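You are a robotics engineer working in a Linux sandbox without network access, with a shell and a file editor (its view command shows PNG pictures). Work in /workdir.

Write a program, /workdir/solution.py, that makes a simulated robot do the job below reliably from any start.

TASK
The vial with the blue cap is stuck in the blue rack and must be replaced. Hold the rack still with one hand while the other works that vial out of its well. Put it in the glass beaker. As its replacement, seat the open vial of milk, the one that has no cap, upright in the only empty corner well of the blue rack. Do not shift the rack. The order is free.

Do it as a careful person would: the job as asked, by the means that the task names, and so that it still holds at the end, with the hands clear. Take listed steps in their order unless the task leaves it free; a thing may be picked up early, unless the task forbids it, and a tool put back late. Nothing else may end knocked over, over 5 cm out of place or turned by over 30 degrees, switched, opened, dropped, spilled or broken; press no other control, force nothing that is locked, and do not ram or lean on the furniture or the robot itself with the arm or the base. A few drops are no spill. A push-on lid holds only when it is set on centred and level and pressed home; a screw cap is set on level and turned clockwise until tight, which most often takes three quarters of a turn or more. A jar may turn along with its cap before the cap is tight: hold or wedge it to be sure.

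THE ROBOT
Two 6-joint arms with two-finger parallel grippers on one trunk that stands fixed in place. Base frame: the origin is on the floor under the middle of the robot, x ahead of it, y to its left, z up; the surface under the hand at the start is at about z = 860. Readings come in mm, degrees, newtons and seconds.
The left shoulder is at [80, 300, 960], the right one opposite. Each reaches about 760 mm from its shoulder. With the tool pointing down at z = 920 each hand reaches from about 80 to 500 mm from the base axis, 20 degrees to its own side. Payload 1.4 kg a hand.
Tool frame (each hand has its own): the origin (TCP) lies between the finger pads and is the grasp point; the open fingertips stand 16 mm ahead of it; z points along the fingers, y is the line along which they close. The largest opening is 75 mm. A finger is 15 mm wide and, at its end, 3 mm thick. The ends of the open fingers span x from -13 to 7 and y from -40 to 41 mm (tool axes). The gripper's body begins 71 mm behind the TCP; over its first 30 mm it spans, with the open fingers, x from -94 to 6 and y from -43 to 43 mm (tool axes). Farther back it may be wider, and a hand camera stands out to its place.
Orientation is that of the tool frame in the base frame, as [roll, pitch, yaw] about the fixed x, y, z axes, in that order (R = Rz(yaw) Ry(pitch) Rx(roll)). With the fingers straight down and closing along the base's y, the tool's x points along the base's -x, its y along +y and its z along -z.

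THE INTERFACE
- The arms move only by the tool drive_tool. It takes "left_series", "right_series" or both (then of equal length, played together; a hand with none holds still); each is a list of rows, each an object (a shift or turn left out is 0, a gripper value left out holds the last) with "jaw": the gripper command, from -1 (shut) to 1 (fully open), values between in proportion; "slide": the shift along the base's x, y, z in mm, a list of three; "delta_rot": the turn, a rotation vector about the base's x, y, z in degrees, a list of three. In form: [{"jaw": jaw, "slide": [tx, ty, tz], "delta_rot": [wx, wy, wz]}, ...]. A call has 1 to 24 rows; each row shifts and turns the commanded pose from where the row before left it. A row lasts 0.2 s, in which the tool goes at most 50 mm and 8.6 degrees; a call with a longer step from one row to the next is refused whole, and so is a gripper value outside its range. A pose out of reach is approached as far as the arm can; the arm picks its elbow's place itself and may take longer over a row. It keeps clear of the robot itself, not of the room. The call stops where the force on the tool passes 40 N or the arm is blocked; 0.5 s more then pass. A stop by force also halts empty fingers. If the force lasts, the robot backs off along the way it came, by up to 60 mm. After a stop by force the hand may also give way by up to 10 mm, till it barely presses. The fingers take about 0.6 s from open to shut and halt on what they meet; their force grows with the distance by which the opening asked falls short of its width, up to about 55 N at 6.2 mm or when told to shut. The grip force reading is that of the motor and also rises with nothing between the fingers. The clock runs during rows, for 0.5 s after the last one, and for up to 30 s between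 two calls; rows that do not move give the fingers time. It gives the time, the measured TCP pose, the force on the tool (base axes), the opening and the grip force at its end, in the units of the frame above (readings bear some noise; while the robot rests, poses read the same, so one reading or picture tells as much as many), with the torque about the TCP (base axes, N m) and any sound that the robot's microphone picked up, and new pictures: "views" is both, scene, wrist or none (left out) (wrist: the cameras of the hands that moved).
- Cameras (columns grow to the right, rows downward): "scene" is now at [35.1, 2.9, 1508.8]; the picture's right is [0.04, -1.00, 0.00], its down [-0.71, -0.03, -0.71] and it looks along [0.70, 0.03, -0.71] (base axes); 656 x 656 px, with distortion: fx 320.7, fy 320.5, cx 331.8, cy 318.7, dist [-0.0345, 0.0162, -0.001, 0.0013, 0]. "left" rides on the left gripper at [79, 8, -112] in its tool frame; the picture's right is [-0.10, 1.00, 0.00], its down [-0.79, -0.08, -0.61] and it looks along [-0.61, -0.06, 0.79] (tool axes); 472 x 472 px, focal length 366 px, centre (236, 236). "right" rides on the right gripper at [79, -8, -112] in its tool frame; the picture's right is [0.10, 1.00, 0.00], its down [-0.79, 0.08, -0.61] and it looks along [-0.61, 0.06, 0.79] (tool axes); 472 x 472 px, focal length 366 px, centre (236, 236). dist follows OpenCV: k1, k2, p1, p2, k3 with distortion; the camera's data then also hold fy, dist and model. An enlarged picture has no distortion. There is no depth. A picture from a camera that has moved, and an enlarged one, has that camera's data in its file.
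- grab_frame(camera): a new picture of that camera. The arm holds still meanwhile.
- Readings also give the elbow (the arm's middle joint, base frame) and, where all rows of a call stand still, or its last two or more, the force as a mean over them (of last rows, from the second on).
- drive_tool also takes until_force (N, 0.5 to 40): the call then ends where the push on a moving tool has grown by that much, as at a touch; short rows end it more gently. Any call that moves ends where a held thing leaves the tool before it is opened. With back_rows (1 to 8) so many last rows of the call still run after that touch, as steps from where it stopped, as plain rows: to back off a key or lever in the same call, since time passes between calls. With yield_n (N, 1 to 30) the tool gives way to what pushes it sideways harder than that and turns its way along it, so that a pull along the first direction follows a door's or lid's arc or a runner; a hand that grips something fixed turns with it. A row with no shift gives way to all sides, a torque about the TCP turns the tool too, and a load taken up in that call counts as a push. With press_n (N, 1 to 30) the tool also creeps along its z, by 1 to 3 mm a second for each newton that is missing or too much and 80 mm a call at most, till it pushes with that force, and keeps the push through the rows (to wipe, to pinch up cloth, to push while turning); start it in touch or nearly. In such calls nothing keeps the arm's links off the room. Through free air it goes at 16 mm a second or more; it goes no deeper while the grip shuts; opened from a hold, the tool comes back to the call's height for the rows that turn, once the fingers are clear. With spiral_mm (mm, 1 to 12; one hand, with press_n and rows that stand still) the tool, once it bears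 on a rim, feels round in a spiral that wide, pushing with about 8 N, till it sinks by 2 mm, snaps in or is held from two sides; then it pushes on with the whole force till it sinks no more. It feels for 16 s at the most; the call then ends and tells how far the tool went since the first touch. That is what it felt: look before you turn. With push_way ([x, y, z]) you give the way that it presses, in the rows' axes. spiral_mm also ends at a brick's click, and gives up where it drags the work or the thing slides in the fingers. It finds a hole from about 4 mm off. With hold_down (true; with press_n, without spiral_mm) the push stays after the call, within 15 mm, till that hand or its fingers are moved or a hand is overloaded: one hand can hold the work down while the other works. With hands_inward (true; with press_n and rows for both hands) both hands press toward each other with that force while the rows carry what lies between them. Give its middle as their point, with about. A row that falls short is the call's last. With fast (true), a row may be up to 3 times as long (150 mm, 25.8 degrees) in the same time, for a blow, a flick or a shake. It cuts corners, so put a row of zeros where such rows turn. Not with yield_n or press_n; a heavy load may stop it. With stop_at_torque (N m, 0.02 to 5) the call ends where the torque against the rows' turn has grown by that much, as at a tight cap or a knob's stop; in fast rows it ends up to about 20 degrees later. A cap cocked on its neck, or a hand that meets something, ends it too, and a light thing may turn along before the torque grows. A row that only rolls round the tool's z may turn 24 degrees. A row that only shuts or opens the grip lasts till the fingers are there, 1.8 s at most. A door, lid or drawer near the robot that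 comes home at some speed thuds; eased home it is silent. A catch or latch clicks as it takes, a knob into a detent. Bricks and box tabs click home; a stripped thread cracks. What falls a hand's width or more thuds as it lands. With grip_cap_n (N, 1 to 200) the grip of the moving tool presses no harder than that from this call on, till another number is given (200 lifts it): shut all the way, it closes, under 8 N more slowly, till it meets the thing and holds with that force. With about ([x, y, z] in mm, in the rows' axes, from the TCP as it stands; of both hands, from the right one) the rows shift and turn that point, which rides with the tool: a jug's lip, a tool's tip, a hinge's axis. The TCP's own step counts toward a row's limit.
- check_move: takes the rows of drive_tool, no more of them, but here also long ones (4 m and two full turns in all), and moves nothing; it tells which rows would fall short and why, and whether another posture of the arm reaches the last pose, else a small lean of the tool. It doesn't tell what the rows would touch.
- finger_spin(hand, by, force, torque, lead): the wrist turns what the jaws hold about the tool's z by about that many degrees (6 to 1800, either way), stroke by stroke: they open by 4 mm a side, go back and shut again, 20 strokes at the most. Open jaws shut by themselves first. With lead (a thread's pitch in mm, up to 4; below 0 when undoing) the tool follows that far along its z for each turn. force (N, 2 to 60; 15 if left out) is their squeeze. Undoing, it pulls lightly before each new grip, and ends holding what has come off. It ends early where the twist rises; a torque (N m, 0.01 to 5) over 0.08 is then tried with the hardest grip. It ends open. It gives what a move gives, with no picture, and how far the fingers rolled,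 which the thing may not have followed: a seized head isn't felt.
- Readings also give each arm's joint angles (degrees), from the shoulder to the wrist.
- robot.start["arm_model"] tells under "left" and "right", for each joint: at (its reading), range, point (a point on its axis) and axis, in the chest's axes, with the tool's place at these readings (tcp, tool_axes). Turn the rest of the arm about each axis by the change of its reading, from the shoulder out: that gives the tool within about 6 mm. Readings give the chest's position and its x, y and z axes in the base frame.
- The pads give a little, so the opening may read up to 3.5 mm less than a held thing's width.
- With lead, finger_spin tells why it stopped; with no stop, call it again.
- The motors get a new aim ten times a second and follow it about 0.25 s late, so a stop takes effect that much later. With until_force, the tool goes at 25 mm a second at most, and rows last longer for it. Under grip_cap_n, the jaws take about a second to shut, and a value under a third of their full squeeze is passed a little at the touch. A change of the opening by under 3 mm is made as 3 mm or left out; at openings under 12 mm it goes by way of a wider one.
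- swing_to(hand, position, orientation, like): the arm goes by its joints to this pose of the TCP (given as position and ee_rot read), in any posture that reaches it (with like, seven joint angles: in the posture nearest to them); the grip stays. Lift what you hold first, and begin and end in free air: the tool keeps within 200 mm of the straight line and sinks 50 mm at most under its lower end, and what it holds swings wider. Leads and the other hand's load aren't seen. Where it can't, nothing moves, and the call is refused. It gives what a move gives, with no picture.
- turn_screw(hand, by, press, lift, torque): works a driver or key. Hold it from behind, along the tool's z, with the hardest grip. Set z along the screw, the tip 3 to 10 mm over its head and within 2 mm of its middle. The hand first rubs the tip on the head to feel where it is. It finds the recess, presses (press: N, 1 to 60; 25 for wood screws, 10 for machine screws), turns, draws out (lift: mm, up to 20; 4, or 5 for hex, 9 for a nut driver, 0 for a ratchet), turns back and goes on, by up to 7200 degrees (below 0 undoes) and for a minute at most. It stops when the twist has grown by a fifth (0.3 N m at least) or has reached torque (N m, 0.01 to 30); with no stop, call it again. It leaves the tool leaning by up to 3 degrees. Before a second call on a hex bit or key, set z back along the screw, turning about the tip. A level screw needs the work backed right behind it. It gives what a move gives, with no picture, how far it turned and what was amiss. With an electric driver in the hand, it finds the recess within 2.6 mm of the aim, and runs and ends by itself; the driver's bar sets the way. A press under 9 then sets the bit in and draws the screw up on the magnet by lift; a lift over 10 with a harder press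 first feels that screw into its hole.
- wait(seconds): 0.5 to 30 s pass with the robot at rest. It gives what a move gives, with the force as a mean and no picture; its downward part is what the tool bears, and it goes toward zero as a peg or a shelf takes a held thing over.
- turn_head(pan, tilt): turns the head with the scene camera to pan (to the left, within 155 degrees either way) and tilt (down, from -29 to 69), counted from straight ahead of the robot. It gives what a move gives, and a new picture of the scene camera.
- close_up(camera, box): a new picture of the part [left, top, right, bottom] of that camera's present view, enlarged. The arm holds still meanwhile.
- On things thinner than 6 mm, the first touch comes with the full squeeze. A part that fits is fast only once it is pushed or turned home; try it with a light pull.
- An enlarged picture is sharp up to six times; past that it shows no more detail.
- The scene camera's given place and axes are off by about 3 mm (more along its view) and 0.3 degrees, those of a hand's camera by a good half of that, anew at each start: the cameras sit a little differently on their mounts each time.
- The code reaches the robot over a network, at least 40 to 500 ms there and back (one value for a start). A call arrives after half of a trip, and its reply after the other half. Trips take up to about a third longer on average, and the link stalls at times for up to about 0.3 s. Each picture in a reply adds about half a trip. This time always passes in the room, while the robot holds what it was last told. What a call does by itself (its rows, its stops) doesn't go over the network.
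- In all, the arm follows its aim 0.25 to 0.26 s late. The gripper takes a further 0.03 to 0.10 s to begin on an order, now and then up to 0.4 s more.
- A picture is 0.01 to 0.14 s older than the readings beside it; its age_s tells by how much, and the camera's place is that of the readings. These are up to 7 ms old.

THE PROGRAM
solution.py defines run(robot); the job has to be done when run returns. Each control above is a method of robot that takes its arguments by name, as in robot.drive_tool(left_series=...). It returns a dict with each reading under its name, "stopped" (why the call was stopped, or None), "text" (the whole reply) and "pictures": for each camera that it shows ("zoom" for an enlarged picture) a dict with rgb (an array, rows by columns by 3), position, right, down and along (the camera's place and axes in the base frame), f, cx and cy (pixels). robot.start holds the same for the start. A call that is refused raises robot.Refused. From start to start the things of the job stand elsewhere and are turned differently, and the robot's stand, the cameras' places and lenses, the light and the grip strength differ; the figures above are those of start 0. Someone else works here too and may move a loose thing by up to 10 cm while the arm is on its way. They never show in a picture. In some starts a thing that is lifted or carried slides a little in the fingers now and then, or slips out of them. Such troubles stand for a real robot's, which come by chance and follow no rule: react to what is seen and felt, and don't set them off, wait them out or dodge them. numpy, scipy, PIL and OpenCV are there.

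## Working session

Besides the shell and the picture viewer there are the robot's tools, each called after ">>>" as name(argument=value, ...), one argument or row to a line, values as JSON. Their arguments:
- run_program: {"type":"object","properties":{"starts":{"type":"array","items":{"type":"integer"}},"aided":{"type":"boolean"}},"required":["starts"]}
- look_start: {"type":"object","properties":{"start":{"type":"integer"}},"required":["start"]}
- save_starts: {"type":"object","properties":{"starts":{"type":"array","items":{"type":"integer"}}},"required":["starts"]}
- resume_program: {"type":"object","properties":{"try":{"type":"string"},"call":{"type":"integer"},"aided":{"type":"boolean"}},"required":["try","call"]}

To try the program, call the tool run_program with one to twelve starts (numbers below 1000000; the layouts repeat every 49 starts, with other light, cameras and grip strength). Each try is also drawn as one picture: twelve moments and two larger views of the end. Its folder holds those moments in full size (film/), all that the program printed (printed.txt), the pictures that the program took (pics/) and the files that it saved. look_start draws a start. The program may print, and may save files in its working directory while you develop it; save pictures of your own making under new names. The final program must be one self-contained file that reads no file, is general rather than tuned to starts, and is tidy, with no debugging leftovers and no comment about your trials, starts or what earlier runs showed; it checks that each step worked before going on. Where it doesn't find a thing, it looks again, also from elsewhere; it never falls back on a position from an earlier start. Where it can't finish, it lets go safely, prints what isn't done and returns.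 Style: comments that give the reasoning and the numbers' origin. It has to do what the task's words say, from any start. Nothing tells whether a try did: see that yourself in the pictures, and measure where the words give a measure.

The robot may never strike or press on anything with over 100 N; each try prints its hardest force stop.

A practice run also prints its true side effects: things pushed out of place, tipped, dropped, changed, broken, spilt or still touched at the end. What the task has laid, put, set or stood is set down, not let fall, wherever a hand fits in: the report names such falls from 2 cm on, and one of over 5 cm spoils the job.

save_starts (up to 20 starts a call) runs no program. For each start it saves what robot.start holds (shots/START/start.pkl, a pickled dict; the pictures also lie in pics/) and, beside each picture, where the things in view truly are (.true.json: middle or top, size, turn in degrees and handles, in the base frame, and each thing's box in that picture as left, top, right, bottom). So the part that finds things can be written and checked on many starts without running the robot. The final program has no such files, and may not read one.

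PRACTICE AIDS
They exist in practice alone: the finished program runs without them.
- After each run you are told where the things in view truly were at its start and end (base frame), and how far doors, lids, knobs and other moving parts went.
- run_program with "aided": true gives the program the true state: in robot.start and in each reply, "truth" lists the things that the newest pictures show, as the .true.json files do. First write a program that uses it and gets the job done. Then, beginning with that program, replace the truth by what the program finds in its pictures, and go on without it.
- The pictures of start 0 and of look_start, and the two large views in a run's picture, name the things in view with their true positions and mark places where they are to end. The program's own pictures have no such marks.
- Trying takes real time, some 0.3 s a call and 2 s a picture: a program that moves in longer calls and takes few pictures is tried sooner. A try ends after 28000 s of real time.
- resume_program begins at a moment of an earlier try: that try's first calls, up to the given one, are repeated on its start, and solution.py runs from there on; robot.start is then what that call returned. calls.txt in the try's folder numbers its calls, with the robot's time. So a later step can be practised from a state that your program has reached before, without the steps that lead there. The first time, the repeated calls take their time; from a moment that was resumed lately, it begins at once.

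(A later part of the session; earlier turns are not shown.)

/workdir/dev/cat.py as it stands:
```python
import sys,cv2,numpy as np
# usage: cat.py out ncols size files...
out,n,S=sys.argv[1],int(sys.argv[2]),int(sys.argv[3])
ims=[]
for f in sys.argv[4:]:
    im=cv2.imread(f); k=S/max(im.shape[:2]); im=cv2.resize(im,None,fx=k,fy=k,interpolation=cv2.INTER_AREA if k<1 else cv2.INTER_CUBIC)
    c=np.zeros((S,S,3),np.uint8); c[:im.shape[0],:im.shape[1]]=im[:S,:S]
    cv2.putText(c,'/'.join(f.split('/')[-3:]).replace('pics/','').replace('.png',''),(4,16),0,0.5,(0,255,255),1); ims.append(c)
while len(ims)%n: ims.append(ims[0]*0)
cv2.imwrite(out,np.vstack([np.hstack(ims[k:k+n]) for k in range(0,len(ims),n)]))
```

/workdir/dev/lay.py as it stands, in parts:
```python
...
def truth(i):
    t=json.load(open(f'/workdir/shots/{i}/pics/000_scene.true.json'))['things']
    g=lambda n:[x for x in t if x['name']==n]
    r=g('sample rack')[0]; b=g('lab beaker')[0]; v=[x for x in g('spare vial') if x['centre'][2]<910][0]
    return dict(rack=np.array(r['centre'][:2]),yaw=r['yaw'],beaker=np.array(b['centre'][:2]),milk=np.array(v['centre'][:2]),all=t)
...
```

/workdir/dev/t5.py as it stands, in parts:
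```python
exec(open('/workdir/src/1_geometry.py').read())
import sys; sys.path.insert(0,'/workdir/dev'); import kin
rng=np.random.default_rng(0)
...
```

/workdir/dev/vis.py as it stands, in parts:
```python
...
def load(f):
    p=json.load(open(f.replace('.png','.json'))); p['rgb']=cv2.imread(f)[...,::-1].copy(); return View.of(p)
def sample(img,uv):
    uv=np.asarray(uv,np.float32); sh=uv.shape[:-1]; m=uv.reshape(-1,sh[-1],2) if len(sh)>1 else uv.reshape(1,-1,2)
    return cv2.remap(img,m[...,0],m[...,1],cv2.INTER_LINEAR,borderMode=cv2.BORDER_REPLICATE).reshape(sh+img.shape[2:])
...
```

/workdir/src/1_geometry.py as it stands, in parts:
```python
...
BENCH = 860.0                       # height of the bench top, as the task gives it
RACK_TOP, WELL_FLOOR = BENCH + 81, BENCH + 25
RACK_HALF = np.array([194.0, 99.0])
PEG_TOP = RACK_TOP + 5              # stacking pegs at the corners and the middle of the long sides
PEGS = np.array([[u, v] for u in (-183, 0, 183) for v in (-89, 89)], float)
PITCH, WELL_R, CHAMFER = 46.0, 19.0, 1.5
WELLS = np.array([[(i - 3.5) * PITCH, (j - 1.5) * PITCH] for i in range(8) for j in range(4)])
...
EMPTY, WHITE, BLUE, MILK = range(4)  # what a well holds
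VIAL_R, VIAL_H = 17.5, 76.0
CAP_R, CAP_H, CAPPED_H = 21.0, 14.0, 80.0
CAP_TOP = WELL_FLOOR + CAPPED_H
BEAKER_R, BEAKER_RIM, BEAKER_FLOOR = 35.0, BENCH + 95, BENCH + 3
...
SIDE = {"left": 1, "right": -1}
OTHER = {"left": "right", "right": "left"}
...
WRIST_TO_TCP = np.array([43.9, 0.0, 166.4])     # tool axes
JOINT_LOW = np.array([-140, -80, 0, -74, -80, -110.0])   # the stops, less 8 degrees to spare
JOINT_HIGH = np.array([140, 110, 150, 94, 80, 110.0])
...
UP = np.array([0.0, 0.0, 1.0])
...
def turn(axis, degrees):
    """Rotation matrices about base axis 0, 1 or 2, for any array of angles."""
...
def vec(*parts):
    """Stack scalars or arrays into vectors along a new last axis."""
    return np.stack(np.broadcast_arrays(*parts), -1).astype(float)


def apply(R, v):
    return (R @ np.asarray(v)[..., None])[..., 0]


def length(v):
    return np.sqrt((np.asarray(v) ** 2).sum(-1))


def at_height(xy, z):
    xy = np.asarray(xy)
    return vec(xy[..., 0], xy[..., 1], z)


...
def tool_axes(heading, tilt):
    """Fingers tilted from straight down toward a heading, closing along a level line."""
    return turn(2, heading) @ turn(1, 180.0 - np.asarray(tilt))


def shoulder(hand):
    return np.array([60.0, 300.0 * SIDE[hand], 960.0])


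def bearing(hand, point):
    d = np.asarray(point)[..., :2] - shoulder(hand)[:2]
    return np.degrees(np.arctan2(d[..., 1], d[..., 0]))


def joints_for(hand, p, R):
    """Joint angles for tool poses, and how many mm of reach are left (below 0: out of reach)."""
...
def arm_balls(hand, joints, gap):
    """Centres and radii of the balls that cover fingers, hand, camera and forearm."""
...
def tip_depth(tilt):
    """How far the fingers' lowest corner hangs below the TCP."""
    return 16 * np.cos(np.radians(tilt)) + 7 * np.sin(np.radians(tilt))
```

```bash
cd /workdir; sed -i 's/\[-140, -80, 0, -74, -80, -110.0\]/[-140, -80, 0, -66, -80, -110.0]/' src/1_geometry.py; cat > src/3_plan.py <<'E'
# ---------------------------------------------------------------------------------------------
# Planning: which hand, at what angle, by way of which place on the bench.
# ---------------------------------------------------------------------------------------------
CARRY_HEIGHT = CAP_TOP + 16         # of a carried vial's bottom: over the caps and the beaker
REACH_SLACK = 8.0                   # kept in hand, since a stretched arm sags and reads wrong
OPEN_GAP = 64.0                     # 11 mm a side round a cap, and narrow beside the other hand
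SWERVES = np.array([-45, -30, -20, -10, 0, 10, 20, 30, 45.0])   # heading, off the arm's own plane
TILTS = np.arange(12, 85, 3.0)

# A place where a vial can stand: its bottom's height there, the height of the rim round it, and
# how much sideways play there is for leaning the vial inside that rim.
Place = namedtuple("Place", "name xy floor mouth play")
# How a vial sits in the hand: fingers tilted against its axis, the axis that far ahead of the TCP,
# its bottom that far below it.
Grip = namedtuple("Grip", "tilt ahead below")
# One hand's trip with a vial; `fall` is how far above the floor the fingers must let go.
Trip = namedtuple("Trip", "hand grip source source_heading goal goal_heading fall cost")


def on_bench(name, xy):
    return Place(name, np.array(xy[:2]), BENCH, BENCH, 0.0)


class World:
    """What is known of the bench, and how far a hand would stay from it all."""

    def __init__(self):
        self.rack_xy, self.rack_yaw, self.contents = None, None, None
        self.edge, self.spots = None, None      # the bench's front edge; bare places on it
        self.standing = {}                      # where the beaker and vials on the bench stand

    def from_rack(self, uv):
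        return self.rack_xy + np.asarray(uv) @ turn(2, self.rack_yaw)[:2, :2].T

    def to_rack(self, xy):
        return (np.asarray(xy)[..., :2] - self.rack_xy) @ turn(2, self.rack_yaw)[:2, :2]

    def off_rack(self, xy):
        d = np.abs(self.to_rack(xy)) - RACK_HALF
        return length(np.maximum(d, 0)) + np.minimum(d.max(-1), 0)

    def well(self, index):
        return Place(index, self.from_rack(WELLS[index]), WELL_FLOOR, RACK_TOP, 2.2)

    def beaker(self):
        return Place("beaker", self.standing["beaker"], BEAKER_FLOOR, BEAKER_RIM, 12.0)

    def clearance(self, centres, radii, skip=()):
        """Least gap between balls and the things, less 3 mm for the fingers and 8 for the rest."""
        posts = [(k, self.from_rack(WELLS[k]), CAP_R, CAP_TOP) for k in np.nonzero(self.contents)[0]]
        posts += [("peg", xy, 3.0, PEG_TOP) for xy in self.from_rack(PEGS)]
        posts += [(name, xy, BEAKER_R, BEAKER_RIM) if name == "beaker" else (name, xy, CAP_R, BENCH + CAPPED_H)
                  for name, xy in self.standing.items()]
        reserve = np.broadcast_to(radii + np.clip(radii, 3, 8), centres.shape[:-1])
        gaps = centres[..., 2] - CAP_TOP - reserve
        low = gaps < 30
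        xy, z = centres[low][:, :2], centres[low][:, 2]

        def outside(sideways, above):
            return np.hypot(np.maximum(sideways, 0), np.maximum(above, 0)) + np.minimum(np.maximum(sideways, above), 0)

        nearest = np.minimum(z - BENCH, outside(self.off_rack(xy), z - RACK_TOP))
        for name, centre, radius, top in posts:
            sideways = np.hypot(xy[:, 0] - centre[0], xy[:, 1] - centre[1]) - radius
            if name == "beaker":                # a thin wall: fingertips may dip inside
                nearest = np.minimum(nearest, outside(np.abs(sideways), z - top))
            elif name not in skip:
                nearest = np.minimum(nearest, outside(sideways, z - top))
        gaps[low] = nearest - reserve[low]
        return np.minimum(gaps.min(-1), 30)

    def strain(self, hand, p, R, gap, skip=()):
        """A cost for tool poses: infinite if out of reach or touching, high if nearly so."""
        joints, slack = joints_for(hand, p, R)
        cost = np.full(slack.shape, np.inf)
        ok = slack >= REACH_SLACK - 0.01
        clear = self.clearance(*arm_balls(hand, joints[ok], gap), skip)
        cost[ok] = np.where(clear < 0, np.inf, 16 * np.exp(-np.abs(clear) / 4) + 16 * np.exp(-slack[ok] / 15))
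        return cost


def holding_pose(grip, bottom, heading, lean=0.0):
    """The tool pose that has the vial's bottom at a point, its top leaning back toward the hand."""
    offset = apply(turn(2, heading) @ turn(1, -np.asarray(lean)), vec(grip.ahead, 0, -np.asarray(grip.below)))
    return bottom - offset, tool_axes(heading, grip.tilt + lean)


def lean_needed(hand, grip, place, heading, z):
    """The least lean that brings a vial over a place within reach, and the most that fits there."""
    depth = place.mouth - np.asarray(z, float)
    at_mouth = 12.0 if place.play else 0.0
    allowed = np.where(depth > 0, np.minimum(np.degrees(np.arctan(place.play / np.clip(depth, 1, VIAL_H))), at_mouth),
                       np.minimum(at_mouth - 0.5 * depth, 28))
    bottom = at_height(place.xy, z)
    lean = np.zeros(np.broadcast(grip.tilt, heading, z).shape)
    for _ in range(4):      # each degree of lean wins about 3.5 mm of reach
        slack = joints_for(hand, *holding_pose(grip, bottom, heading, lean))[1]
        lean = np.clip(lean + (REACH_SLACK + 4 - slack) / 3.5, 0, allowed)
    return lean


def backed_off(p, R, distance):
    """A pose drawn back from a vial, along the fingers but at least as much up as back."""
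    way = -R[..., 2] * [1, 1, 0]
    way = way * np.minimum(1, 0.6 / np.maximum(length(way), 1e-6))[..., None]
    return p + np.asarray(distance)[..., None] * at_height(way, np.sqrt(1 - length(way) ** 2)), R


def visit_costs(world, hand, grips, place, falls, gap):
    """For each grip: the best cost, heading and fall for taking or leaving a vial at a place."""
    grip = Grip(*(np.asarray(g)[:, None, None] for g in grips))
    headings = bearing(hand, place.xy) + SWERVES
    heading, skip = headings[:, None], (place.name,)
    falls = np.array(falls, float)
    z = np.concatenate([place.floor + falls, [place.mouth - 12, place.mouth + 6] if place.play else [], [CARRY_HEIGHT]])
    lean = lean_needed(hand, grip, place, heading, z)
    p, R = holding_pose(grip, at_height(place.xy, z), heading, lean)
    n = len(falls)
    low = world.strain(hand, p[:, :, :n], R[:, :, :n], gap, skip)
    way_out = world.strain(hand, *backed_off(p[:, :, :n], R[:, :, :n], 25.0), gap, skip)
    high = world.strain(hand, p[:, :, n:], R[:, :, n:], 2 * CAP_R, skip) + lean[:, :, n:] * np.where(z[n:] < place.mouth + 7, 1.0, 0.1)
    # A fall under 20 mm counts as setting down; beyond that it is only a last resort.
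    cost = low + way_out / 4 + lean[:, :, :n] + high.max(-1, keepdims=True) + 0.4 * falls + 25 * (falls > 16) + 0.12 * np.abs(SWERVES)[:, None]
    cost = cost.reshape(len(cost), -1)
    best = cost.argmin(1)
    return cost.min(1), headings[best // n], falls[best % n]


def grip_choices(vial):
    """Grips worth trying, each with a cost for being less sure than a deep, centred one."""
    overlaps, height = ((16,), CAPPED_H) if vial == "blue" else ((15, 19, 23, 27), VIAL_H)
    tilt, extra, overlap = (g.ravel() for g in np.meshgrid(TILTS, (0, 4.0), overlaps))
    grips = Grip(tilt, 8 * np.sin(np.radians(tilt)) + extra, height - overlap + tip_depth(tilt))
    # Past 48 degrees the hand's camera no longer sees the vial's bottom and what is under it.
    return grips, extra + 0.7 * (max(overlaps) - overlap) + 0.1 * np.abs(tilt - 30) + 0.7 * np.maximum(tilt - 48, 0)


def plan_routes(world, vial, source, goal):
    """All ways to bring a vial to its goal, cheapest first: one trip, or two by way of the bench."""
    grips, grip_cost = grip_choices(vial)
    width = 2 * (CAP_R if vial == "blue" else VIAL_R)
    takes, leaves = {}, {}
    for hand in SIDE:
        takes[hand] = visit_costs(world, hand, grips, source, [0], OPEN_GAP)
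        leaves[hand] = visit_costs(world, hand, grips, goal, [4, 9, 14, 24, 34, 42], width + 6)

    def best_trip(hand, picks, first, take, second, leave):
        cost = grip_cost[picks] + take[0] + leave[0]
        k = cost.argmin()
        return Trip(hand, Grip(*(g[picks[k]] for g in grips)), first, take[1][k], second, leave[1][k], leave[2][k], cost[k])

    def shortlist(costs):
        """The best grip of each tilt, so that few need to be tried at the many bare places."""
        total = grip_cost + costs[0]
        picks = [min(np.nonzero(grips.tilt == t)[0], key=total.__getitem__) for t in TILTS]
        picks = np.array([k for k in picks if total[k] < total.min() + 25], int)[::1]
        return picks, Grip(*(g[picks] for g in grips)), [c[picks] for c in costs]

    routes = [[best_trip(h, np.arange(len(grip_cost)), source, takes[h], goal, leaves[h])] for h in SIDE]
    for giver in SIDE:
        (first, first_grips, take), (second, second_grips, leave) = shortlist(takes[giver]), shortlist(leaves[OTHER[giver]])
        if not len(first) or not len(second):
            continue
        for xy in free_spots(world, vial):
            spot = on_bench(vial, xy)
            there = best_trip(giver, first, source, take, spot, visit_costs(world, giver, first_grips, spot, [0], width + 12))
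            if np.isfinite(there.cost):
                onward = visit_costs(world, OTHER[giver], second_grips, spot, [0], OPEN_GAP)
                routes.append([there, best_trip(OTHER[giver], second, spot, onward, goal, leave)])
    return sorted((r for r in routes if np.isfinite(route_cost(r))), key=route_cost)


def route_cost(route):
    return sum(trip.cost + 15 for trip in route)


def free_spots(world, vial):
    """Bare places with room round them, those best in reach of both hands first."""
    spots = world.spots[world.off_rack(world.spots) > 45]
    for name, xy in world.standing.items():
        if name != vial:
            spots = spots[length(spots - xy) > (85 if name == "beaker" else 70)]
    stretch = np.maximum(*(length(spots - shoulder(hand)[:2]) for hand in SIDE))
    chosen = []
    for xy in spots[np.argsort(stretch)]:
        if all(length(xy - c) > 28 for c in chosen):
            chosen.append(xy)
    return chosen[:20]


def pressing_pose(xy, heading, tilt, above=0.0):
    """The tool pose that has the shut fingers' lowest corner over a point of the rack's top."""
    R = tool_axes(heading, tilt)
    return at_height(xy, RACK_TOP + above) - apply(R, [7, 0, 16.0]), R


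def plan_hold(world, trip):
    """Where the other hand presses on the rack during a trip's pull: (cost, point, heading, tilt)."""
    hand = OTHER[trip.hand]
    # The flats between four wells, 24 mm across; none that overhangs the bench, lest the rack tip.
    flats = world.from_rack([[i * PITCH, j * PITCH] for i in range(-3, 4) for j in (-1, 0, 1)])
    flats = flats[flats[:, 0] > world.edge + 25]
    k, swerve, tilt = (g.ravel() for g in np.meshgrid(np.arange(len(flats)), SWERVES, TILTS))
    xy = flats[k]
    heading = bearing(hand, xy) + swerve
    p, R = pressing_pose(xy, heading, tilt, 7.0)
    cost = world.strain(hand, p, R, 0.0) + world.strain(hand, p + 45 * UP, R, 0.0) / 2
    cost += 0.2 * tilt + 0.2 * np.abs(swerve) + 0.06 * length(xy - trip.source.xy)
    picks = np.argsort(cost)[:min(400, np.isfinite(cost).sum())]
    if not len(picks):
        return np.inf, None, None, None

    z = np.array([WELL_FLOOR, WELL_FLOOR + 30, RACK_TOP, CARRY_HEIGHT])
    lean = lean_needed(trip.hand, trip.grip, trip.source, trip.source_heading, z)
    pull = holding_pose(trip.grip, at_height(trip.source.xy, z), trip.source_heading, lean)
    theirs, their_radii = arm_balls(trip.hand, joints_for(trip.hand, *pull)[0], OPEN_GAP)
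    ours, our_radii = arm_balls(hand, joints_for(hand, p[picks], R[picks])[0], 0.0)
    apart = np.min([(length(ours[:, :, None] - balls) - our_radii[:, None] - their_radii).min((1, 2)) for balls in theirs], 0)
    cost = cost[picks] + np.where(apart < 15, np.inf, 60 * np.exp(-np.abs(apart) / 20))
    best = picks[cost.argmin()]
    return cost.min(), xy[best], heading[best], tilt[best]


E
cat > dev/edges.py <<'E'
import sys,json,cv2,numpy as np
sys.path.insert(0,'/workdir/dev')
from vis import *
import lay
out={}
for k in lay.IDS:
    f=f'/workdir/shots/{k}/pics/000_scene.png'; v=load(f); p=json.load(open(f.replace('png','json')))
    X,Y=np.meshgrid(np.arange(480,300,-2.),np.arange(700,-350,-2.),indexing='ij')
    P=np.stack([X,Y,0*X+860],-1); q=((P-v.pos)@v.R).reshape(-1,3)
    uv=cv2.projectPoints(q,np.zeros(3),np.zeros(3),np.array([[p['f'],0,p['cx']-.5],[0,p['fy'],p['cy']-.5],[0,0,1]]),np.array(p['dist'],float))[0].reshape(X.shape+(2,))
    im=sample(v.rgb,uv); L=np.log(cv2.GaussianBlur(im.astype(np.float32).mean(-1),(0,0),1.2)+5)
    G=-np.gradient(L,axis=0); s={e:np.mean(np.clip(G[np.abs(X[:,0]-e)<7].max(0),0,0.05)) for e in (350,400,450)}
    out[k]=max(s,key=s.get); print(k,out[k],np.round(list(s.values()),3),end='; ')
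json.dump(out,open('/workdir/dev/edges.json','w'))
E
python dev/edges.py
cat > dev/tplan.py <<'E'
import sys,json,time
for f in('1_geometry','3_plan'): exec(open(f'/workdir/src/{f}.py').read())
sys.path.insert(0,'/workdir/dev'); import lay
E=json.load(open('/workdir/dev/edges.json'))
def world(k):
    L=lay.truth(k); w=World(); w.rack_xy=L['rack'].astype(float); w.rack_yaw=L['yaw']; w.edge=E[str(k)]
    c=np.zeros(32,int);c[3::4]=1;c[0]=1;c[16]=2; w.contents=c
    w.standing={'beaker':L['beaker'],'milk':L['milk']}
    w.spots=vec(*np.meshgrid(np.arange(w.edge+40,w.edge+250,10),np.arange(-300,400,10))).reshape(-1,2)
    return w
def fmt(r):
    return ' > '.join('%s t%d a%d o%d s%+d/%+d f%d c%d'%(t.hand[0].upper(),t.grip.tilt,t.grip.ahead,round(76-t.grip.below+tip_depth(t.grip.tilt)),round(t.source_heading-bearing(t.hand,t.source.xy)),round(t.goal_heading-bearing(t.hand,t.goal.xy)),t.fall,t.cost) for t in r)
if __name__=='__main__':
  for k in ([int(a) for a in sys.argv[1:]] or lay.IDS):
    w=world(k); t0=time.time()
    rs=plan_routes(w,'blue',w.well(16),w.beaker()); t1=time.time()
    s='%2d y%4d '%(k,w.rack_yaw)
    if rs:
        h=plan_hold(w,rs[0][0]); s+=fmt(rs[0])+(' H%s t%d c%d'%(w.to_rack(h[1]).round().astype(int),h[3],h[0]) if np.isfinite(h[0]) else ' NOHOLD')
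    else: s+='NO BLUE'
    t2=time.time(); w.contents[16]=0
    rs=plan_routes(w,'milk',on_bench('milk',w.standing['milk']),w.well(28))
    print(s.ljust(88),'|',fmt(rs[0]) if rs else 'NO MILK','%.0fs'%(time.time()-t0),flush=True)
E
python dev/tplan.py
```

```text
0 400 [0.013 0.033 0.007]; 1 400 [0.012 0.028 0.011]; 2 350 [0.035 0.008 0.014]; 3 400 [0.011 0.025 0.018]; 4 400 [0.011 0.026 0.013]; 5 450 [0.009 0.01  0.039]; 6 450 [0.01  0.007 0.035]; 7 450 [0.014 0.009 0.018]; 8 400 [0.011 0.018 0.007]; 9 350 [0.038 0.008 0.016]; 10 400 [0.008 0.039 0.016]; 11 350 [0.034 0.006 0.016]; 12 400 [0.01  0.027 0.021]; 13 400 [0.015 0.028 0.017]; 14 350 [0.036 0.018 0.019]; 15 450 [0.013 0.01  0.02 ]; 16 450 [0.007 0.01  0.034]; 17 400 [0.01  0.027 0.017]; 18 400 [0.009 0.034 0.018]; 19 400 [0.022 0.032 0.007]; 20 400 [0.01  0.032 0.005]; 21 400 [0.01  0.032 0.017]; 22 400 [0.013 0.036 0.009]; 23 400 [0.01  0.027 0.014]; 24 450 [0.013 0.012 0.037]; 25 450 [0.008 0.01  0.035]; 26 400 [0.012 0.032 0.013]; 27 350 [0.029 0.012 0.015]; 28 400 [0.016 0.029 0.016]; 29 350 [0.033 0.008 0.023]; 30 400 [0.016 0.033 0.009]; 31 350 [0.034 0.006 0.01 ]; 33 450 [0.011 0.011 0.031]; 34 400 [0.007 0.025 0.015]; 35 350 [0.039 0.01  0.013]; 36 450 [0.01  0.006 0.034]; 37 400 [0.015 0.036 0.008]; 38 450 [0.01  0.009 0.027]; 39 450 [0.013 0.008 0.035]; 40 400 [0.012 0.031 0.017]; 41 350 [0.036 0.005 0.012]; 42 350 [0.031 0.011 0.018]; 43 450 [0.01  0.01  0.036]; 44 400 [0.012 0.036 0.016]; 45 400 [0.013 0.028 0.013]; 46 400 [0.021 0.033 0.006]; 47 400 [0.011 0.029 0.015]; 48 400 [0.01  0.026 0.02 ];  0 y  16 L t51 a6 o12 s+0/+0 f0 c22 > R t42 a5 o12 s+0/+0 f14 c22 H[-92 -46] t60 c45     | NO MILK 1s
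 1 y 108 L t42 a5 o12 s+0/+0 f0 c8 > R t42 a5 o12 s+0/+0 f14 c33 H[-138    0] t57 c28    | R t36 a4 o27 s+0/+0 f0 c1 > L t42 a5 o23 s+0/+0 f14 c12 2s
 2 y  -6 L t51 a6 o12 s+0/+0 f0 c18 > R t42 a5 o12 s+0/+0 f14 c22 H[-92 -46] t81 c57     | NO MILK 1s
 3 y  -1 L t51 a6 o12 s+0/+0 f0 c10 > R t42 a5 o12 s+0/+0 f14 c29 H[-92 -46] t75 c44     | L t66 a11 o15 s+0/+0 f42 c94 2s
 4 y-101 L t42 a5 o12 s+0/+0 f0 c5 > R t42 a5 o12 s+0/-20 f14 c45 H[138 -46] t66 c27     | R t48 a5 o27 s+0/+0 f14 c14 3s
 5 y 180 L t51 a6 o12 s+0/+0 f0 c19 > R t42 a5 o12 s+0/+0 f14 c24 H[138   0] t69 c33     | L t51 a6 o27 s+0/+0 f14 c17 2s
 6 y 170 L t60 a6 o12 s-20/+0 f0 c27 > R t42 a5 o12 s+0/+0 f14 c25 H[138   0] t69 c36    | L t54 a6 o27 s+0/+0 f14 c20 2s
 7 y -93 R t63 a11 o12 s+10/+0 f34 c67 H[-92   0] t33 c22                                | R t48 a5 o23 s+0/+0 f14 c13 2s
 8 y -25 L t45 a5 o12 s+0/+0 f0 c5 > R t42 a5 o12 s+0/+0 f14 c29 H[138 -46] t81 c60      | L t54 a6 o23 s+0/+10 f14 c32 3s
 9 y -73 L t42 a5 o12 s+0/+0 f14 c33 H[138 -46] t81 c32                                  | R t48 a5 o23 s+0/+0 f14 c12 4s
10 y 180 L t48 a5 o12 s+0/+0 f0 c6 > R t36 a4 o12 s+0/+0 f14 c20 H[92  0] t60 c38        | L t54 a6 o23 s+10/+0 f14 c21 3s
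11 y -93 R t42 a5 o12 s+10/+0 f14 c41 H[-138    0] t27 c22                               | R t42 a5 o23 s+0/+0 f14 c12 4s
12 y 103 L t51 a6 o12 s-30/+0 f0 c16 > R t42 a5 o12 s+0/+0 f14 c25 H[-92   0] t54 c26    | L t42 a5 o15 s-10/+0 f9 c30 2s
13 y  19 L t48 a5 o12 s+10/+0 f0 c24 > R t42 a5 o12 s+0/+0 f14 c22 H[-92 -46] t60 c42    | NO MILK 2s
14 y -10 L t48 a5 o12 s+0/+0 f0 c6 > R t42 a5 o12 s+0/+0 f14 c25 H[-92 -46] t81 c54      | L t54 a10 o23 s+0/+0 f14 c50 3s
15 y  75 L t45 a9 o12 s-20/+30 f0 c64 > R t66 a7 o12 s+0/+0 f34 c60 H[-138    0] t45 c25 | L t66 a7 o23 s+0/-30 f14 c46 2s
16 y  84 L t45 a9 o12 s-20/+0 f0 c41 > R t42 a5 o12 s+0/+0 f14 c36 H[-138    0] t57 c28  | L t57 a6 o27 s+0/-30 f14 c34 2s
17 y-169 L t57 a6 o12 s+0/+10 f24 c70 H[138   0] t60 c28                                 | L t33 a4 o23 s+0/+0 f14 c13 3s
18 y 113 L t45 a5 o12 s-10/+0 f0 c8 > R t42 a5 o12 s+0/+0 f14 c27 H[-92   0] t57 c27     | R t30 a3 o27 s+0/+0 f0 c0 > L t48 a5 o27 s+0/+0 f14 c12 2s
19 y  94 L t42 a5 o12 s+0/+0 f0 c19 > R t42 a5 o12 s+0/+0 f14 c28 H[-138    0] t51 c27   | L t48 a5 o27 s+0/-10 f14 c26 2s
20 y -89 L t48 a5 o12 s+0/+0 f0 c6 > R t42 a5 o12 s+0/+0 f14 c29 H[138 -46] t72 c29      | R t48 a5 o23 s+0/+0 f14 c12 3s
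21 y-104 L t48 a5 o12 s+0/+0 f0 c7 > R t42 a5 o12 s+0/+0 f14 c25 H[138 -46] t66 c27      | R t39 a5 o23 s+0/+0 f14 c11 3s
22 y 103 L t42 a5 o12 s+0/+0 f0 c13 > R t42 a5 o12 s+0/+0 f14 c34 H[-138    0] t60 c34   | L t45 a5 o23 s+0/-10 f14 c14 2s
23 y 151 L t48 a5 o12 s+0/+0 f0 c6 > R t66 a7 o12 s+0/+0 f34 c61 H[138   0] t60 c44      | R t48 a5 o27 s+0/+0 f0 c2 > L t42 a5 o23 s+0/+0 f14 c11 3s
24 y  96 L t45 a5 o12 s+0/+0 f0 c20 > R t42 a5 o12 s+0/+0 f14 c35 H[-138  -46] t72 c36   | R t42 a5 o27 s+0/+0 f0 c1 > L t54 a6 o27 s+0/-20 f14 c22 2s
25 y  89 NO BLUE                                                                         | R t42 a5 o27 s+0/+0 f0 c1 > L t63 a7 o23 s+10/-20 f14 c33 1s
26 y  78 L t42 a5 o12 s+0/+0 f0 c15 > R t36 a4 o12 s+0/+0 f14 c20 H[-138    0] t51 c26   | R t51 a6 o27 s-20/+0 f0 c14 > L t45 a5 o23 s+0/+0 f14 c23 2s
27 y  76 L t42 a5 o12 s+0/+0 f14 c38 H[-138    0] t48 c26                                | R t30 a3 o27 s+0/+0 f0 c0 > L t42 a5 o23 s+0/+0 f14 c13 2s
28 y-169 L t48 a5 o12 s+0/+0 f0 c7 > R t42 a5 o12 s+0/+0 f14 c28 H[138   0] t60 c27      | R t48 a5 o27 s+0/-10 f14 c16 3s
29 y  86 L t45 a5 o12 s+0/+0 f0 c12 > R t33 a4 o12 s+0/+0 f14 c20 H[-138    0] t42 c25   | R t48 a5 o27 s-30/+0 f0 c7 > L t45 a5 o23 s+0/+0 f14 c15 2s
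30 y -88 L t42 a5 o12 s+0/+0 f0 c5 > R t42 a5 o12 s+0/+0 f14 c30 H[138 -46] t69 c29      | R t54 a6 o23 s+0/+0 f14 c19 4s
31 y 179 L t48 a5 o12 s+0/+0 f0 c6 > R t36 a4 o12 s+0/+0 f14 c20 H[138   0] t60 c30      | L t48 a5 o23 s+0/+0 f14 c12 3s
33 y 178 L t48 a5 o12 s+0/+0 f0 c8 > R t42 a5 o12 s+0/+0 f14 c31 H[138   0] t60 c29      | L t51 a6 o27 s+0/+0 f14 c25 3s
34 y -81 R t42 a5 o12 s-20/+0 f14 c36 H[-138    0] t15 c21                               | R t39 a5 o23 s+0/+0 f14 c11 4s
35 y -67 L t36 a4 o12 s+0/+0 f0 c4 > R t33 a4 o12 s+0/+0 f14 c20 H[138 -46] t81 c33      | R t48 a5 o23 s+0/+0 f14 c13 4s
36 y  91 L t45 a9 o12 s+20/+0 f0 c53 > R t42 a5 o12 s+0/-20 f14 c47 H[-138    0] t57 c30 | R t36 a4 o27 s+0/+0 f0 c1 > L t57 a6 o27 s+0/-20 f14 c26 2s
37 y -98 L t48 a5 o12 s+0/+0 f0 c7 > R t33 a4 o12 s+0/+0 f14 c20 H[138 -46] t69 c28      | R t48 a5 o23 s+0/+0 f14 c12 3s
38 y -91 R t66 a11 o12 s+10/+0 f34 c71 H[-92   0] t27 c21                                | R t48 a5 o23 s+0/+0 f14 c12 3s
39 y -79 L t72 a7 o12 s+0/+0 f34 c69 H[138 -46] t72 c31                                  | R t63 a7 o23 s+0/+0 f14 c26 3s
40 y   2 R t66 a7 o12 s+0/+0 f34 c65 H[-92   0] t57 c27                                  | R t72 a7 o15 s+0/+0 f9 c63 3s
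41 y-166 L t48 a5 o12 s+0/+0 f0 c7 > R t57 a6 o12 s+0/+0 f34 c54 H[138   0] t63 c28      | L t51 a6 o23 s+0/+0 f14 c16 3s
42 y 174 L t45 a5 o12 s+0/+0 f0 c5 > R t42 a5 o12 s+0/+0 f14 c28 H[138   0] t57 c29      | R t48 a5 o27 s+0/+10 f14 c16 4s
43 y  88 L t45 a5 o12 s+0/+30 f0 c49 > R t63 a7 o12 s+0/+0 f34 c59 H[-138    0] t48 c26  | L t60 a6 o23 s+0/-20 f14 c36 2s
44 y 155 L t48 a5 o12 s+0/+0 f0 c6 > R t42 a5 o12 s+0/+0 f14 c22 H[138   0] t60 c52      | R t33 a4 o27 s+0/+0 f0 c0 > L t48 a5 o23 s+0/+0 f14 c12 2s
45 y-173 L t48 a5 o12 s+0/+0 f0 c6 > R t42 a5 o12 s+0/+0 f14 c29 H[138   0] t60 c27      | R t57 a6 o27 s+0/-10 f14 c23 3s
46 y  89 L t42 a5 o12 s+0/+0 f0 c17 > R t42 a5 o12 s+0/+0 f14 c24 H[-138    0] t51 c27   | R t48 a5 o27 s-30/+0 f0 c14 > L t48 a5 o27 s+0/-20 f14 c18 1s
47 y 176 L t48 a5 o12 s+0/+0 f0 c6 > R t42 a5 o12 s+0/+0 f14 c22 H[138   0] t57 c29      | R t54 a6 o27 s-10/+10 f14 c24 3s
48 y  92 L t42 a5 o12 s+0/+0 f0 c11 > R t33 a4 o12 s+0/+0 f14 c20 H[-138    0] t48 c26   | R t36 a4 o27 s+0/+0 f0 c1 > L t42 a5 o23 s+0/+0 f14 c15 2s
```

```bash
cd /workdir; python - <<'E'
import re
s=open('src/3_plan.py').read()
s=s.replace("REACH_SLACK = 8.0 ","REACH_SLACK = 4.0 ")
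s=s.replace("TILTS = np.arange(12, 85, 3.0)","TILTS = np.r_[12:40:4, 40:56:2, 56:85:3.0]")
s=s.replace('less 3 mm for the fingers and 8 for the rest','less 2 mm for the fingers and 4 for the rest')
s=s.replace("radii + np.clip(radii, 3, 8)","radii + np.clip(radii / 2, 2, 4)")
s=s.replace("outside(np.abs(sideways), z - top))","outside(np.abs(sideways), z - top) + 2)")
s=s.replace("16 * np.exp(-np.abs(clear) / 4) + 16 * np.exp(-slack[ok] / 15)","25 * np.exp(-np.abs(clear) / 5) + 25 * np.exp(-slack[ok] / 12)")
s=s.replace("(REACH_SLACK + 4 - slack)","(REACH_SLACK + 8 - slack)")
s=s.replace("[4, 9, 14, 24, 34, 42]","[4, 9, 14, 18, 26, 34, 42]").replace("25 * (falls > 16)","6 * (falls > 15) + 25 * (falls > 19)")
s=s.replace("((16,), CAPPED_H)","((12, 16), CAPPED_H)")
s=s.replace("extra + 0.7 * (max(overlaps) - overlap)","extra + 0.6 * (max(overlaps) - overlap) + 2.5 * np.maximum(16 - overlap, 0)")
s=s.replace("cost += 0.2 * tilt + 0.2 * np.abs(swerve)","cost += 0.15 * tilt + 0.6 * np.maximum(tilt - 48, 0) + 0.2 * np.abs(swerve)")
s=s.replace("60 * np.exp(-np.abs(apart) / 20))","90 * np.exp(-np.abs(apart) / 14))")
s=s.replace("[::1]","")
open('src/3_plan.py','w').write(s)
s=open('dev/tplan.py').read()
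s=s.replace("round(76-t.grip.below","round((76 if t.source.name=='milk' else 80)-t.grip.below")
open('dev/tplan.py','w').write(s)
E
python dev/tplan.py | cut -c1-165
```

```text
 0 y  16 L t52 a6 o16 s+0/+0 f14 c52 H[-92 -46] t62 c47                                  | NO MILK 2s
 1 y 108 L t44 a5 o16 s+0/+0 f0 c9 > R t50 a6 o16 s+0/+0 f14 c30 H[-138    0] t56 c33    | R t36 a4 o27 s+0/+0 f0 c1 > L t44 a5 o23 s+0/+0 f14 c13 2s
 2 y  -6 L t52 a6 o16 s+0/+0 f0 c24 > R t46 a5 o16 s+0/+0 f14 c20 H[-92 -46] t83 c77     | NO MILK 2s
 3 y  -1 R t52 a6 o16 s+0/+0 f14 c49 H[-138    0] t40 c25                                | R t71 a11 o19 s+0/+0 f14 c80 3s
 4 y-101 L t36 a4 o16 s+0/+0 f0 c7 > R t48 a5 o16 s+0/+0 f14 c33 H[138 -46] t52 c31      | R t48 a5 o23 s+0/+0 f14 c16 4s
 5 y 180 L t52 a6 o16 s+0/+0 f0 c24 > R t46 a5 o16 s+0/+0 f14 c21 H[138   0] t65 c42     | L t52 a6 o23 s+0/+0 f14 c19 3s
 6 y 170 L t68 a7 o16 s-20/+0 f0 c30 > R t46 a5 o16 s+0/+0 f14 c21 H[138   0] t62 c42    | L t56 a6 o23 s+0/+0 f14 c22 2s
 7 y -93 R t62 a7 o16 s+10/+0 f18 c60 H[-92   0] t32 c22                                 | R t48 a5 o23 s+0/+0 f14 c14 2s
 8 y -25 L t44 a5 o16 s+0/+0 f0 c8 > R t48 a5 o16 s+0/+0 f14 c24 H[138 -46] t83 c78      | L t54 a6 o23 s+0/+10 f14 c34 3s
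 9 y -73 L t48 a5 o16 s+0/+0 f14 c30 H[138   0] t48 c30                                  | R t48 a5 o23 s+0/+0 f14 c13 3s
10 y 180 L t48 a5 o16 s+0/+0 f0 c9 > R t36 a4 o16 s+0/+0 f14 c19 H[92  0] t62 c41        | L t54 a6 o23 s+10/+0 f14 c22 3s
11 y -93 R t46 a5 o16 s+10/+0 f14 c41 H[-92   0] t28 c22                                 | R t42 a5 o23 s+0/+0 f14 c14 3s
12 y 103 L t52 a6 o16 s-30/+0 f0 c19 > R t46 a5 o16 s+0/+0 f14 c21 H[-92   0] t48 c25    | L t42 a5 o19 s-10/+0 f14 c33 1s
13 y  19 R t62 a7 o16 s+10/+0 f18 c64 H[-138    0] t46 c26                               | L t59 a10 o15 s+0/+10 f42 c133 2s
14 y -10 L t48 a5 o16 s+0/+0 f0 c9 > R t46 a5 o16 s+0/+0 f14 c21 H[-92 -46] t83 c73      | L t65 a11 o27 s+0/+30 f14 c50 3s
15 y  75 L t46 a5 o16 s+0/+0 f0 c52 > R t56 a6 o16 s+0/+0 f18 c47 H[-138    0] t44 c26   | L t68 a7 o19 s+0/-30 f14 c50 1s
16 y  84 L t46 a5 o16 s+0/+0 f0 c34 > R t46 a5 o16 s+0/+0 f14 c32 H[-138    0] t56 c33   | L t65 a7 o23 s+0/-30 f14 c37 2s
17 y-169 L t59 a6 o16 s+0/+10 f18 c59 H[138   0] t54 c32                                 | L t36 a4 o19 s+0/+0 f14 c15 4s
18 y 113 L t44 a5 o16 s+0/+0 f0 c10 > R t46 a5 o16 s+0/+0 f14 c22 H[-138    0] t48 c28   | R t32 a4 o27 s+0/+0 f0 c0 > L t48 a5 o23 s+0/+0 f14 c15 2s
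19 y  94 L t44 a5 o16 s+0/+0 f0 c23 > R t46 a5 o16 s+0/+0 f14 c22 H[-138    0] t48 c27   | L t48 a5 o23 s+0/-10 f14 c28 2s
20 y -89 L t48 a5 o16 s+0/+0 f0 c9 > R t48 a5 o16 s+0/+0 f14 c25 H[138   0] t48 c32      | R t48 a5 o23 s+0/+0 f14 c13 4s
21 y-104 R t48 a5 o16 s+0/+0 f14 c40 H[-92 -46] t20 c23                                  | R t40 a5 o23 s+0/+0 f14 c13 3s
22 y 103 L t44 a5 o16 s+0/+0 f0 c14 > R t50 a6 o16 s+0/+0 f14 c30 H[-138    0] t62 c39   | L t44 a5 o23 s+0/+0 f14 c14 2s
23 y 151 L t48 a5 o16 s+0/+0 f0 c9 > R t59 a6 o16 s+0/+0 f18 c50 H[138   0] t62 c47      | R t48 a5 o27 s+0/+0 f0 c2 > L t42 a5 o23 s+0/+0 f14 c13 3s
24 y  96 L t44 a5 o16 s+0/+0 f0 c23 > R t46 a5 o16 s+0/+0 f14 c31 H[-138    0] t62 c43   | R t40 a5 o27 s+0/+0 f0 c1 > L t54 a6 o23 s+0/-20 f14 c24 2s
25 y  89 L t54 a6 o16 s-30/+0 f0 c72 > R t46 a5 o16 s+0/+0 f14 c32 H[-138    0] t48 c27  | R t40 a5 o27 s+0/+0 f0 c1 > L t65 a7 o19 s+10/-20 f14 c35 2s
26 y  78 L t44 a5 o16 s+0/+0 f0 c19 > R t36 a4 o16 s+0/+0 f14 c19 H[-138    0] t48 c26   | R t52 a6 o27 s-20/+0 f0 c13 > L t44 a5 o23 s+0/+0 f14 c26 2s
27 y  76 L t44 a5 o16 s+0/+0 f14 c39 H[-138    0] t46 c26                                | R t32 a4 o27 s+0/+0 f0 c0 > L t44 a5 o23 s+0/+0 f14 c14 3s
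28 y-169 L t48 a5 o16 s+0/+0 f0 c10 > R t46 a5 o16 s+0/+0 f14 c23 H[138   0] t48 c28     | R t48 a5 o19 s+0/+0 f14 c18 4s
29 y  86 L t44 a5 o16 s+0/+0 f0 c12 > R t36 a4 o16 s+0/+0 f14 c19 H[-138    0] t40 c25   | R t48 a5 o27 s-30/+0 f0 c7 > L t44 a5 o23 s+0/+0 f14 c15 3s
30 y -88 L t36 a4 o16 s+0/+0 f0 c7 > R t48 a5 o16 s+0/+0 f14 c25 H[138 -46] t59 c34      | R t54 a6 o23 s+0/+0 f14 c21 5s
31 y 179 L t48 a5 o16 s+0/+0 f0 c9 > R t36 a4 o16 s+0/+0 f14 c19 H[138   0] t56 c33      | L t48 a5 o23 s+0/+0 f14 c14 4s
33 y 178 L t48 a5 o16 s+0/+0 f0 c10 > R t48 a5 o16 s+0/+0 f14 c28 H[138   0] t54 c32     | L t62 a7 o23 s+0/+0 f14 c27 4s
34 y -81 R t48 a5 o16 s-20/+0 f14 c37 H[-138    0] t16 c22                               | R t40 a5 o23 s+0/+0 f14 c13 5s
35 y -67 R t48 a5 o16 s-10/+0 f14 c41 H[-138    0] t12 c21                               | R t48 a5 o23 s+0/+0 f14 c14 5s
36 y  91 L t46 a5 o16 s+0/+0 f0 c44 > R t48 a5 o16 s+0/+0 f14 c33 H[-138    0] t56 c34   | R t36 a4 o27 s+0/+0 f0 c1 > L t59 a6 o23 s+0/-20 f14 c29 2s
37 y -98 R t48 a5 o16 s+10/+0 f14 c42 H[-92   0] t32 c24                                 | R t48 a5 o23 s+0/+0 f14 c14 4s
38 y -91 R t65 a7 o12 s+10/+0 f18 c65 H[-92 -46] t20 c21                                 | R t48 a5 o23 s+0/+0 f14 c13 5s
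39 y -79 L t48 a5 o16 s+0/+0 f0 c8 > R t50 a6 o16 s+0/+0 f14 c40 H[138 -46] t65 c42      | R t62 a7 o23 s+0/+0 f14 c27 4s
40 y   2 R t59 a6 o16 s+0/+0 f18 c58 H[-92   0] t48 c27                                  | R t71 a11 o19 s+0/+0 f14 c69 4s
41 y-166 L t48 a5 o16 s+0/+0 f0 c10 > R t48 a5 o16 s+0/+0 f14 c38 H[138   0] t54 c31     | L t50 a6 o23 s+0/+0 f14 c18 4s
42 y 174 L t44 a5 o16 s+0/+0 f0 c8 > R t46 a5 o16 s+0/+0 f14 c22 H[138   0] t50 c30      | R t50 a6 o19 s+0/+0 f14 c19 5s
43 y  88 L t46 a5 o16 s+10/+20 f0 c54 > R t54 a6 o16 s+0/+0 f18 c49 H[-138    0] t46 c26 | L t62 a7 o19 s+0/-20 f14 c40 2s
44 y 155 L t48 a5 o16 s+0/+0 f0 c8 > R t44 a5 o16 s+0/+0 f14 c20 H[138   0] t62 c54      | R t32 a4 o27 s+0/+0 f0 c0 > L t48 a5 o23 s+0/+0 f14 c13 4s
45 y-173 L t48 a5 o16 s+0/+0 f0 c9 > R t48 a5 o16 s+0/+0 f14 c23 H[138   0] t50 c29      | R t56 a6 o19 s+0/+0 f14 c25 4s
46 y  89 L t46 a5 o16 s+0/+0 f0 c20 > R t46 a5 o16 s+0/+0 f14 c21 H[-138    0] t48 c27   | R t52 a6 o27 s-20/+0 f0 c14 > L t46 a5 o19 s+0/+0 f14 c19 3s
47 y 176 L t46 a5 o16 s+0/+0 f0 c9 > R t46 a5 o16 s+0/+0 f14 c20 H[138   0] t52 c31      | R t54 a6 o19 s+0/+0 f14 c25 4s
48 y  92 L t44 a5 o16 s+0/+0 f0 c11 > R t32 a4 o16 s+0/+0 f14 c18 H[-138    0] t46 c26   | R t36 a4 o27 s+0/+0 f0 c1 > L t44 a5 o23 s+0/+0 f14 c16 3s
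```

```bash
cd /workdir; python dev/cat.py dev/a.png 2 600 runs/005_start0/pics/013_right.png runs/006_start0/pics/016_left.png
```

```text
(no output)
```

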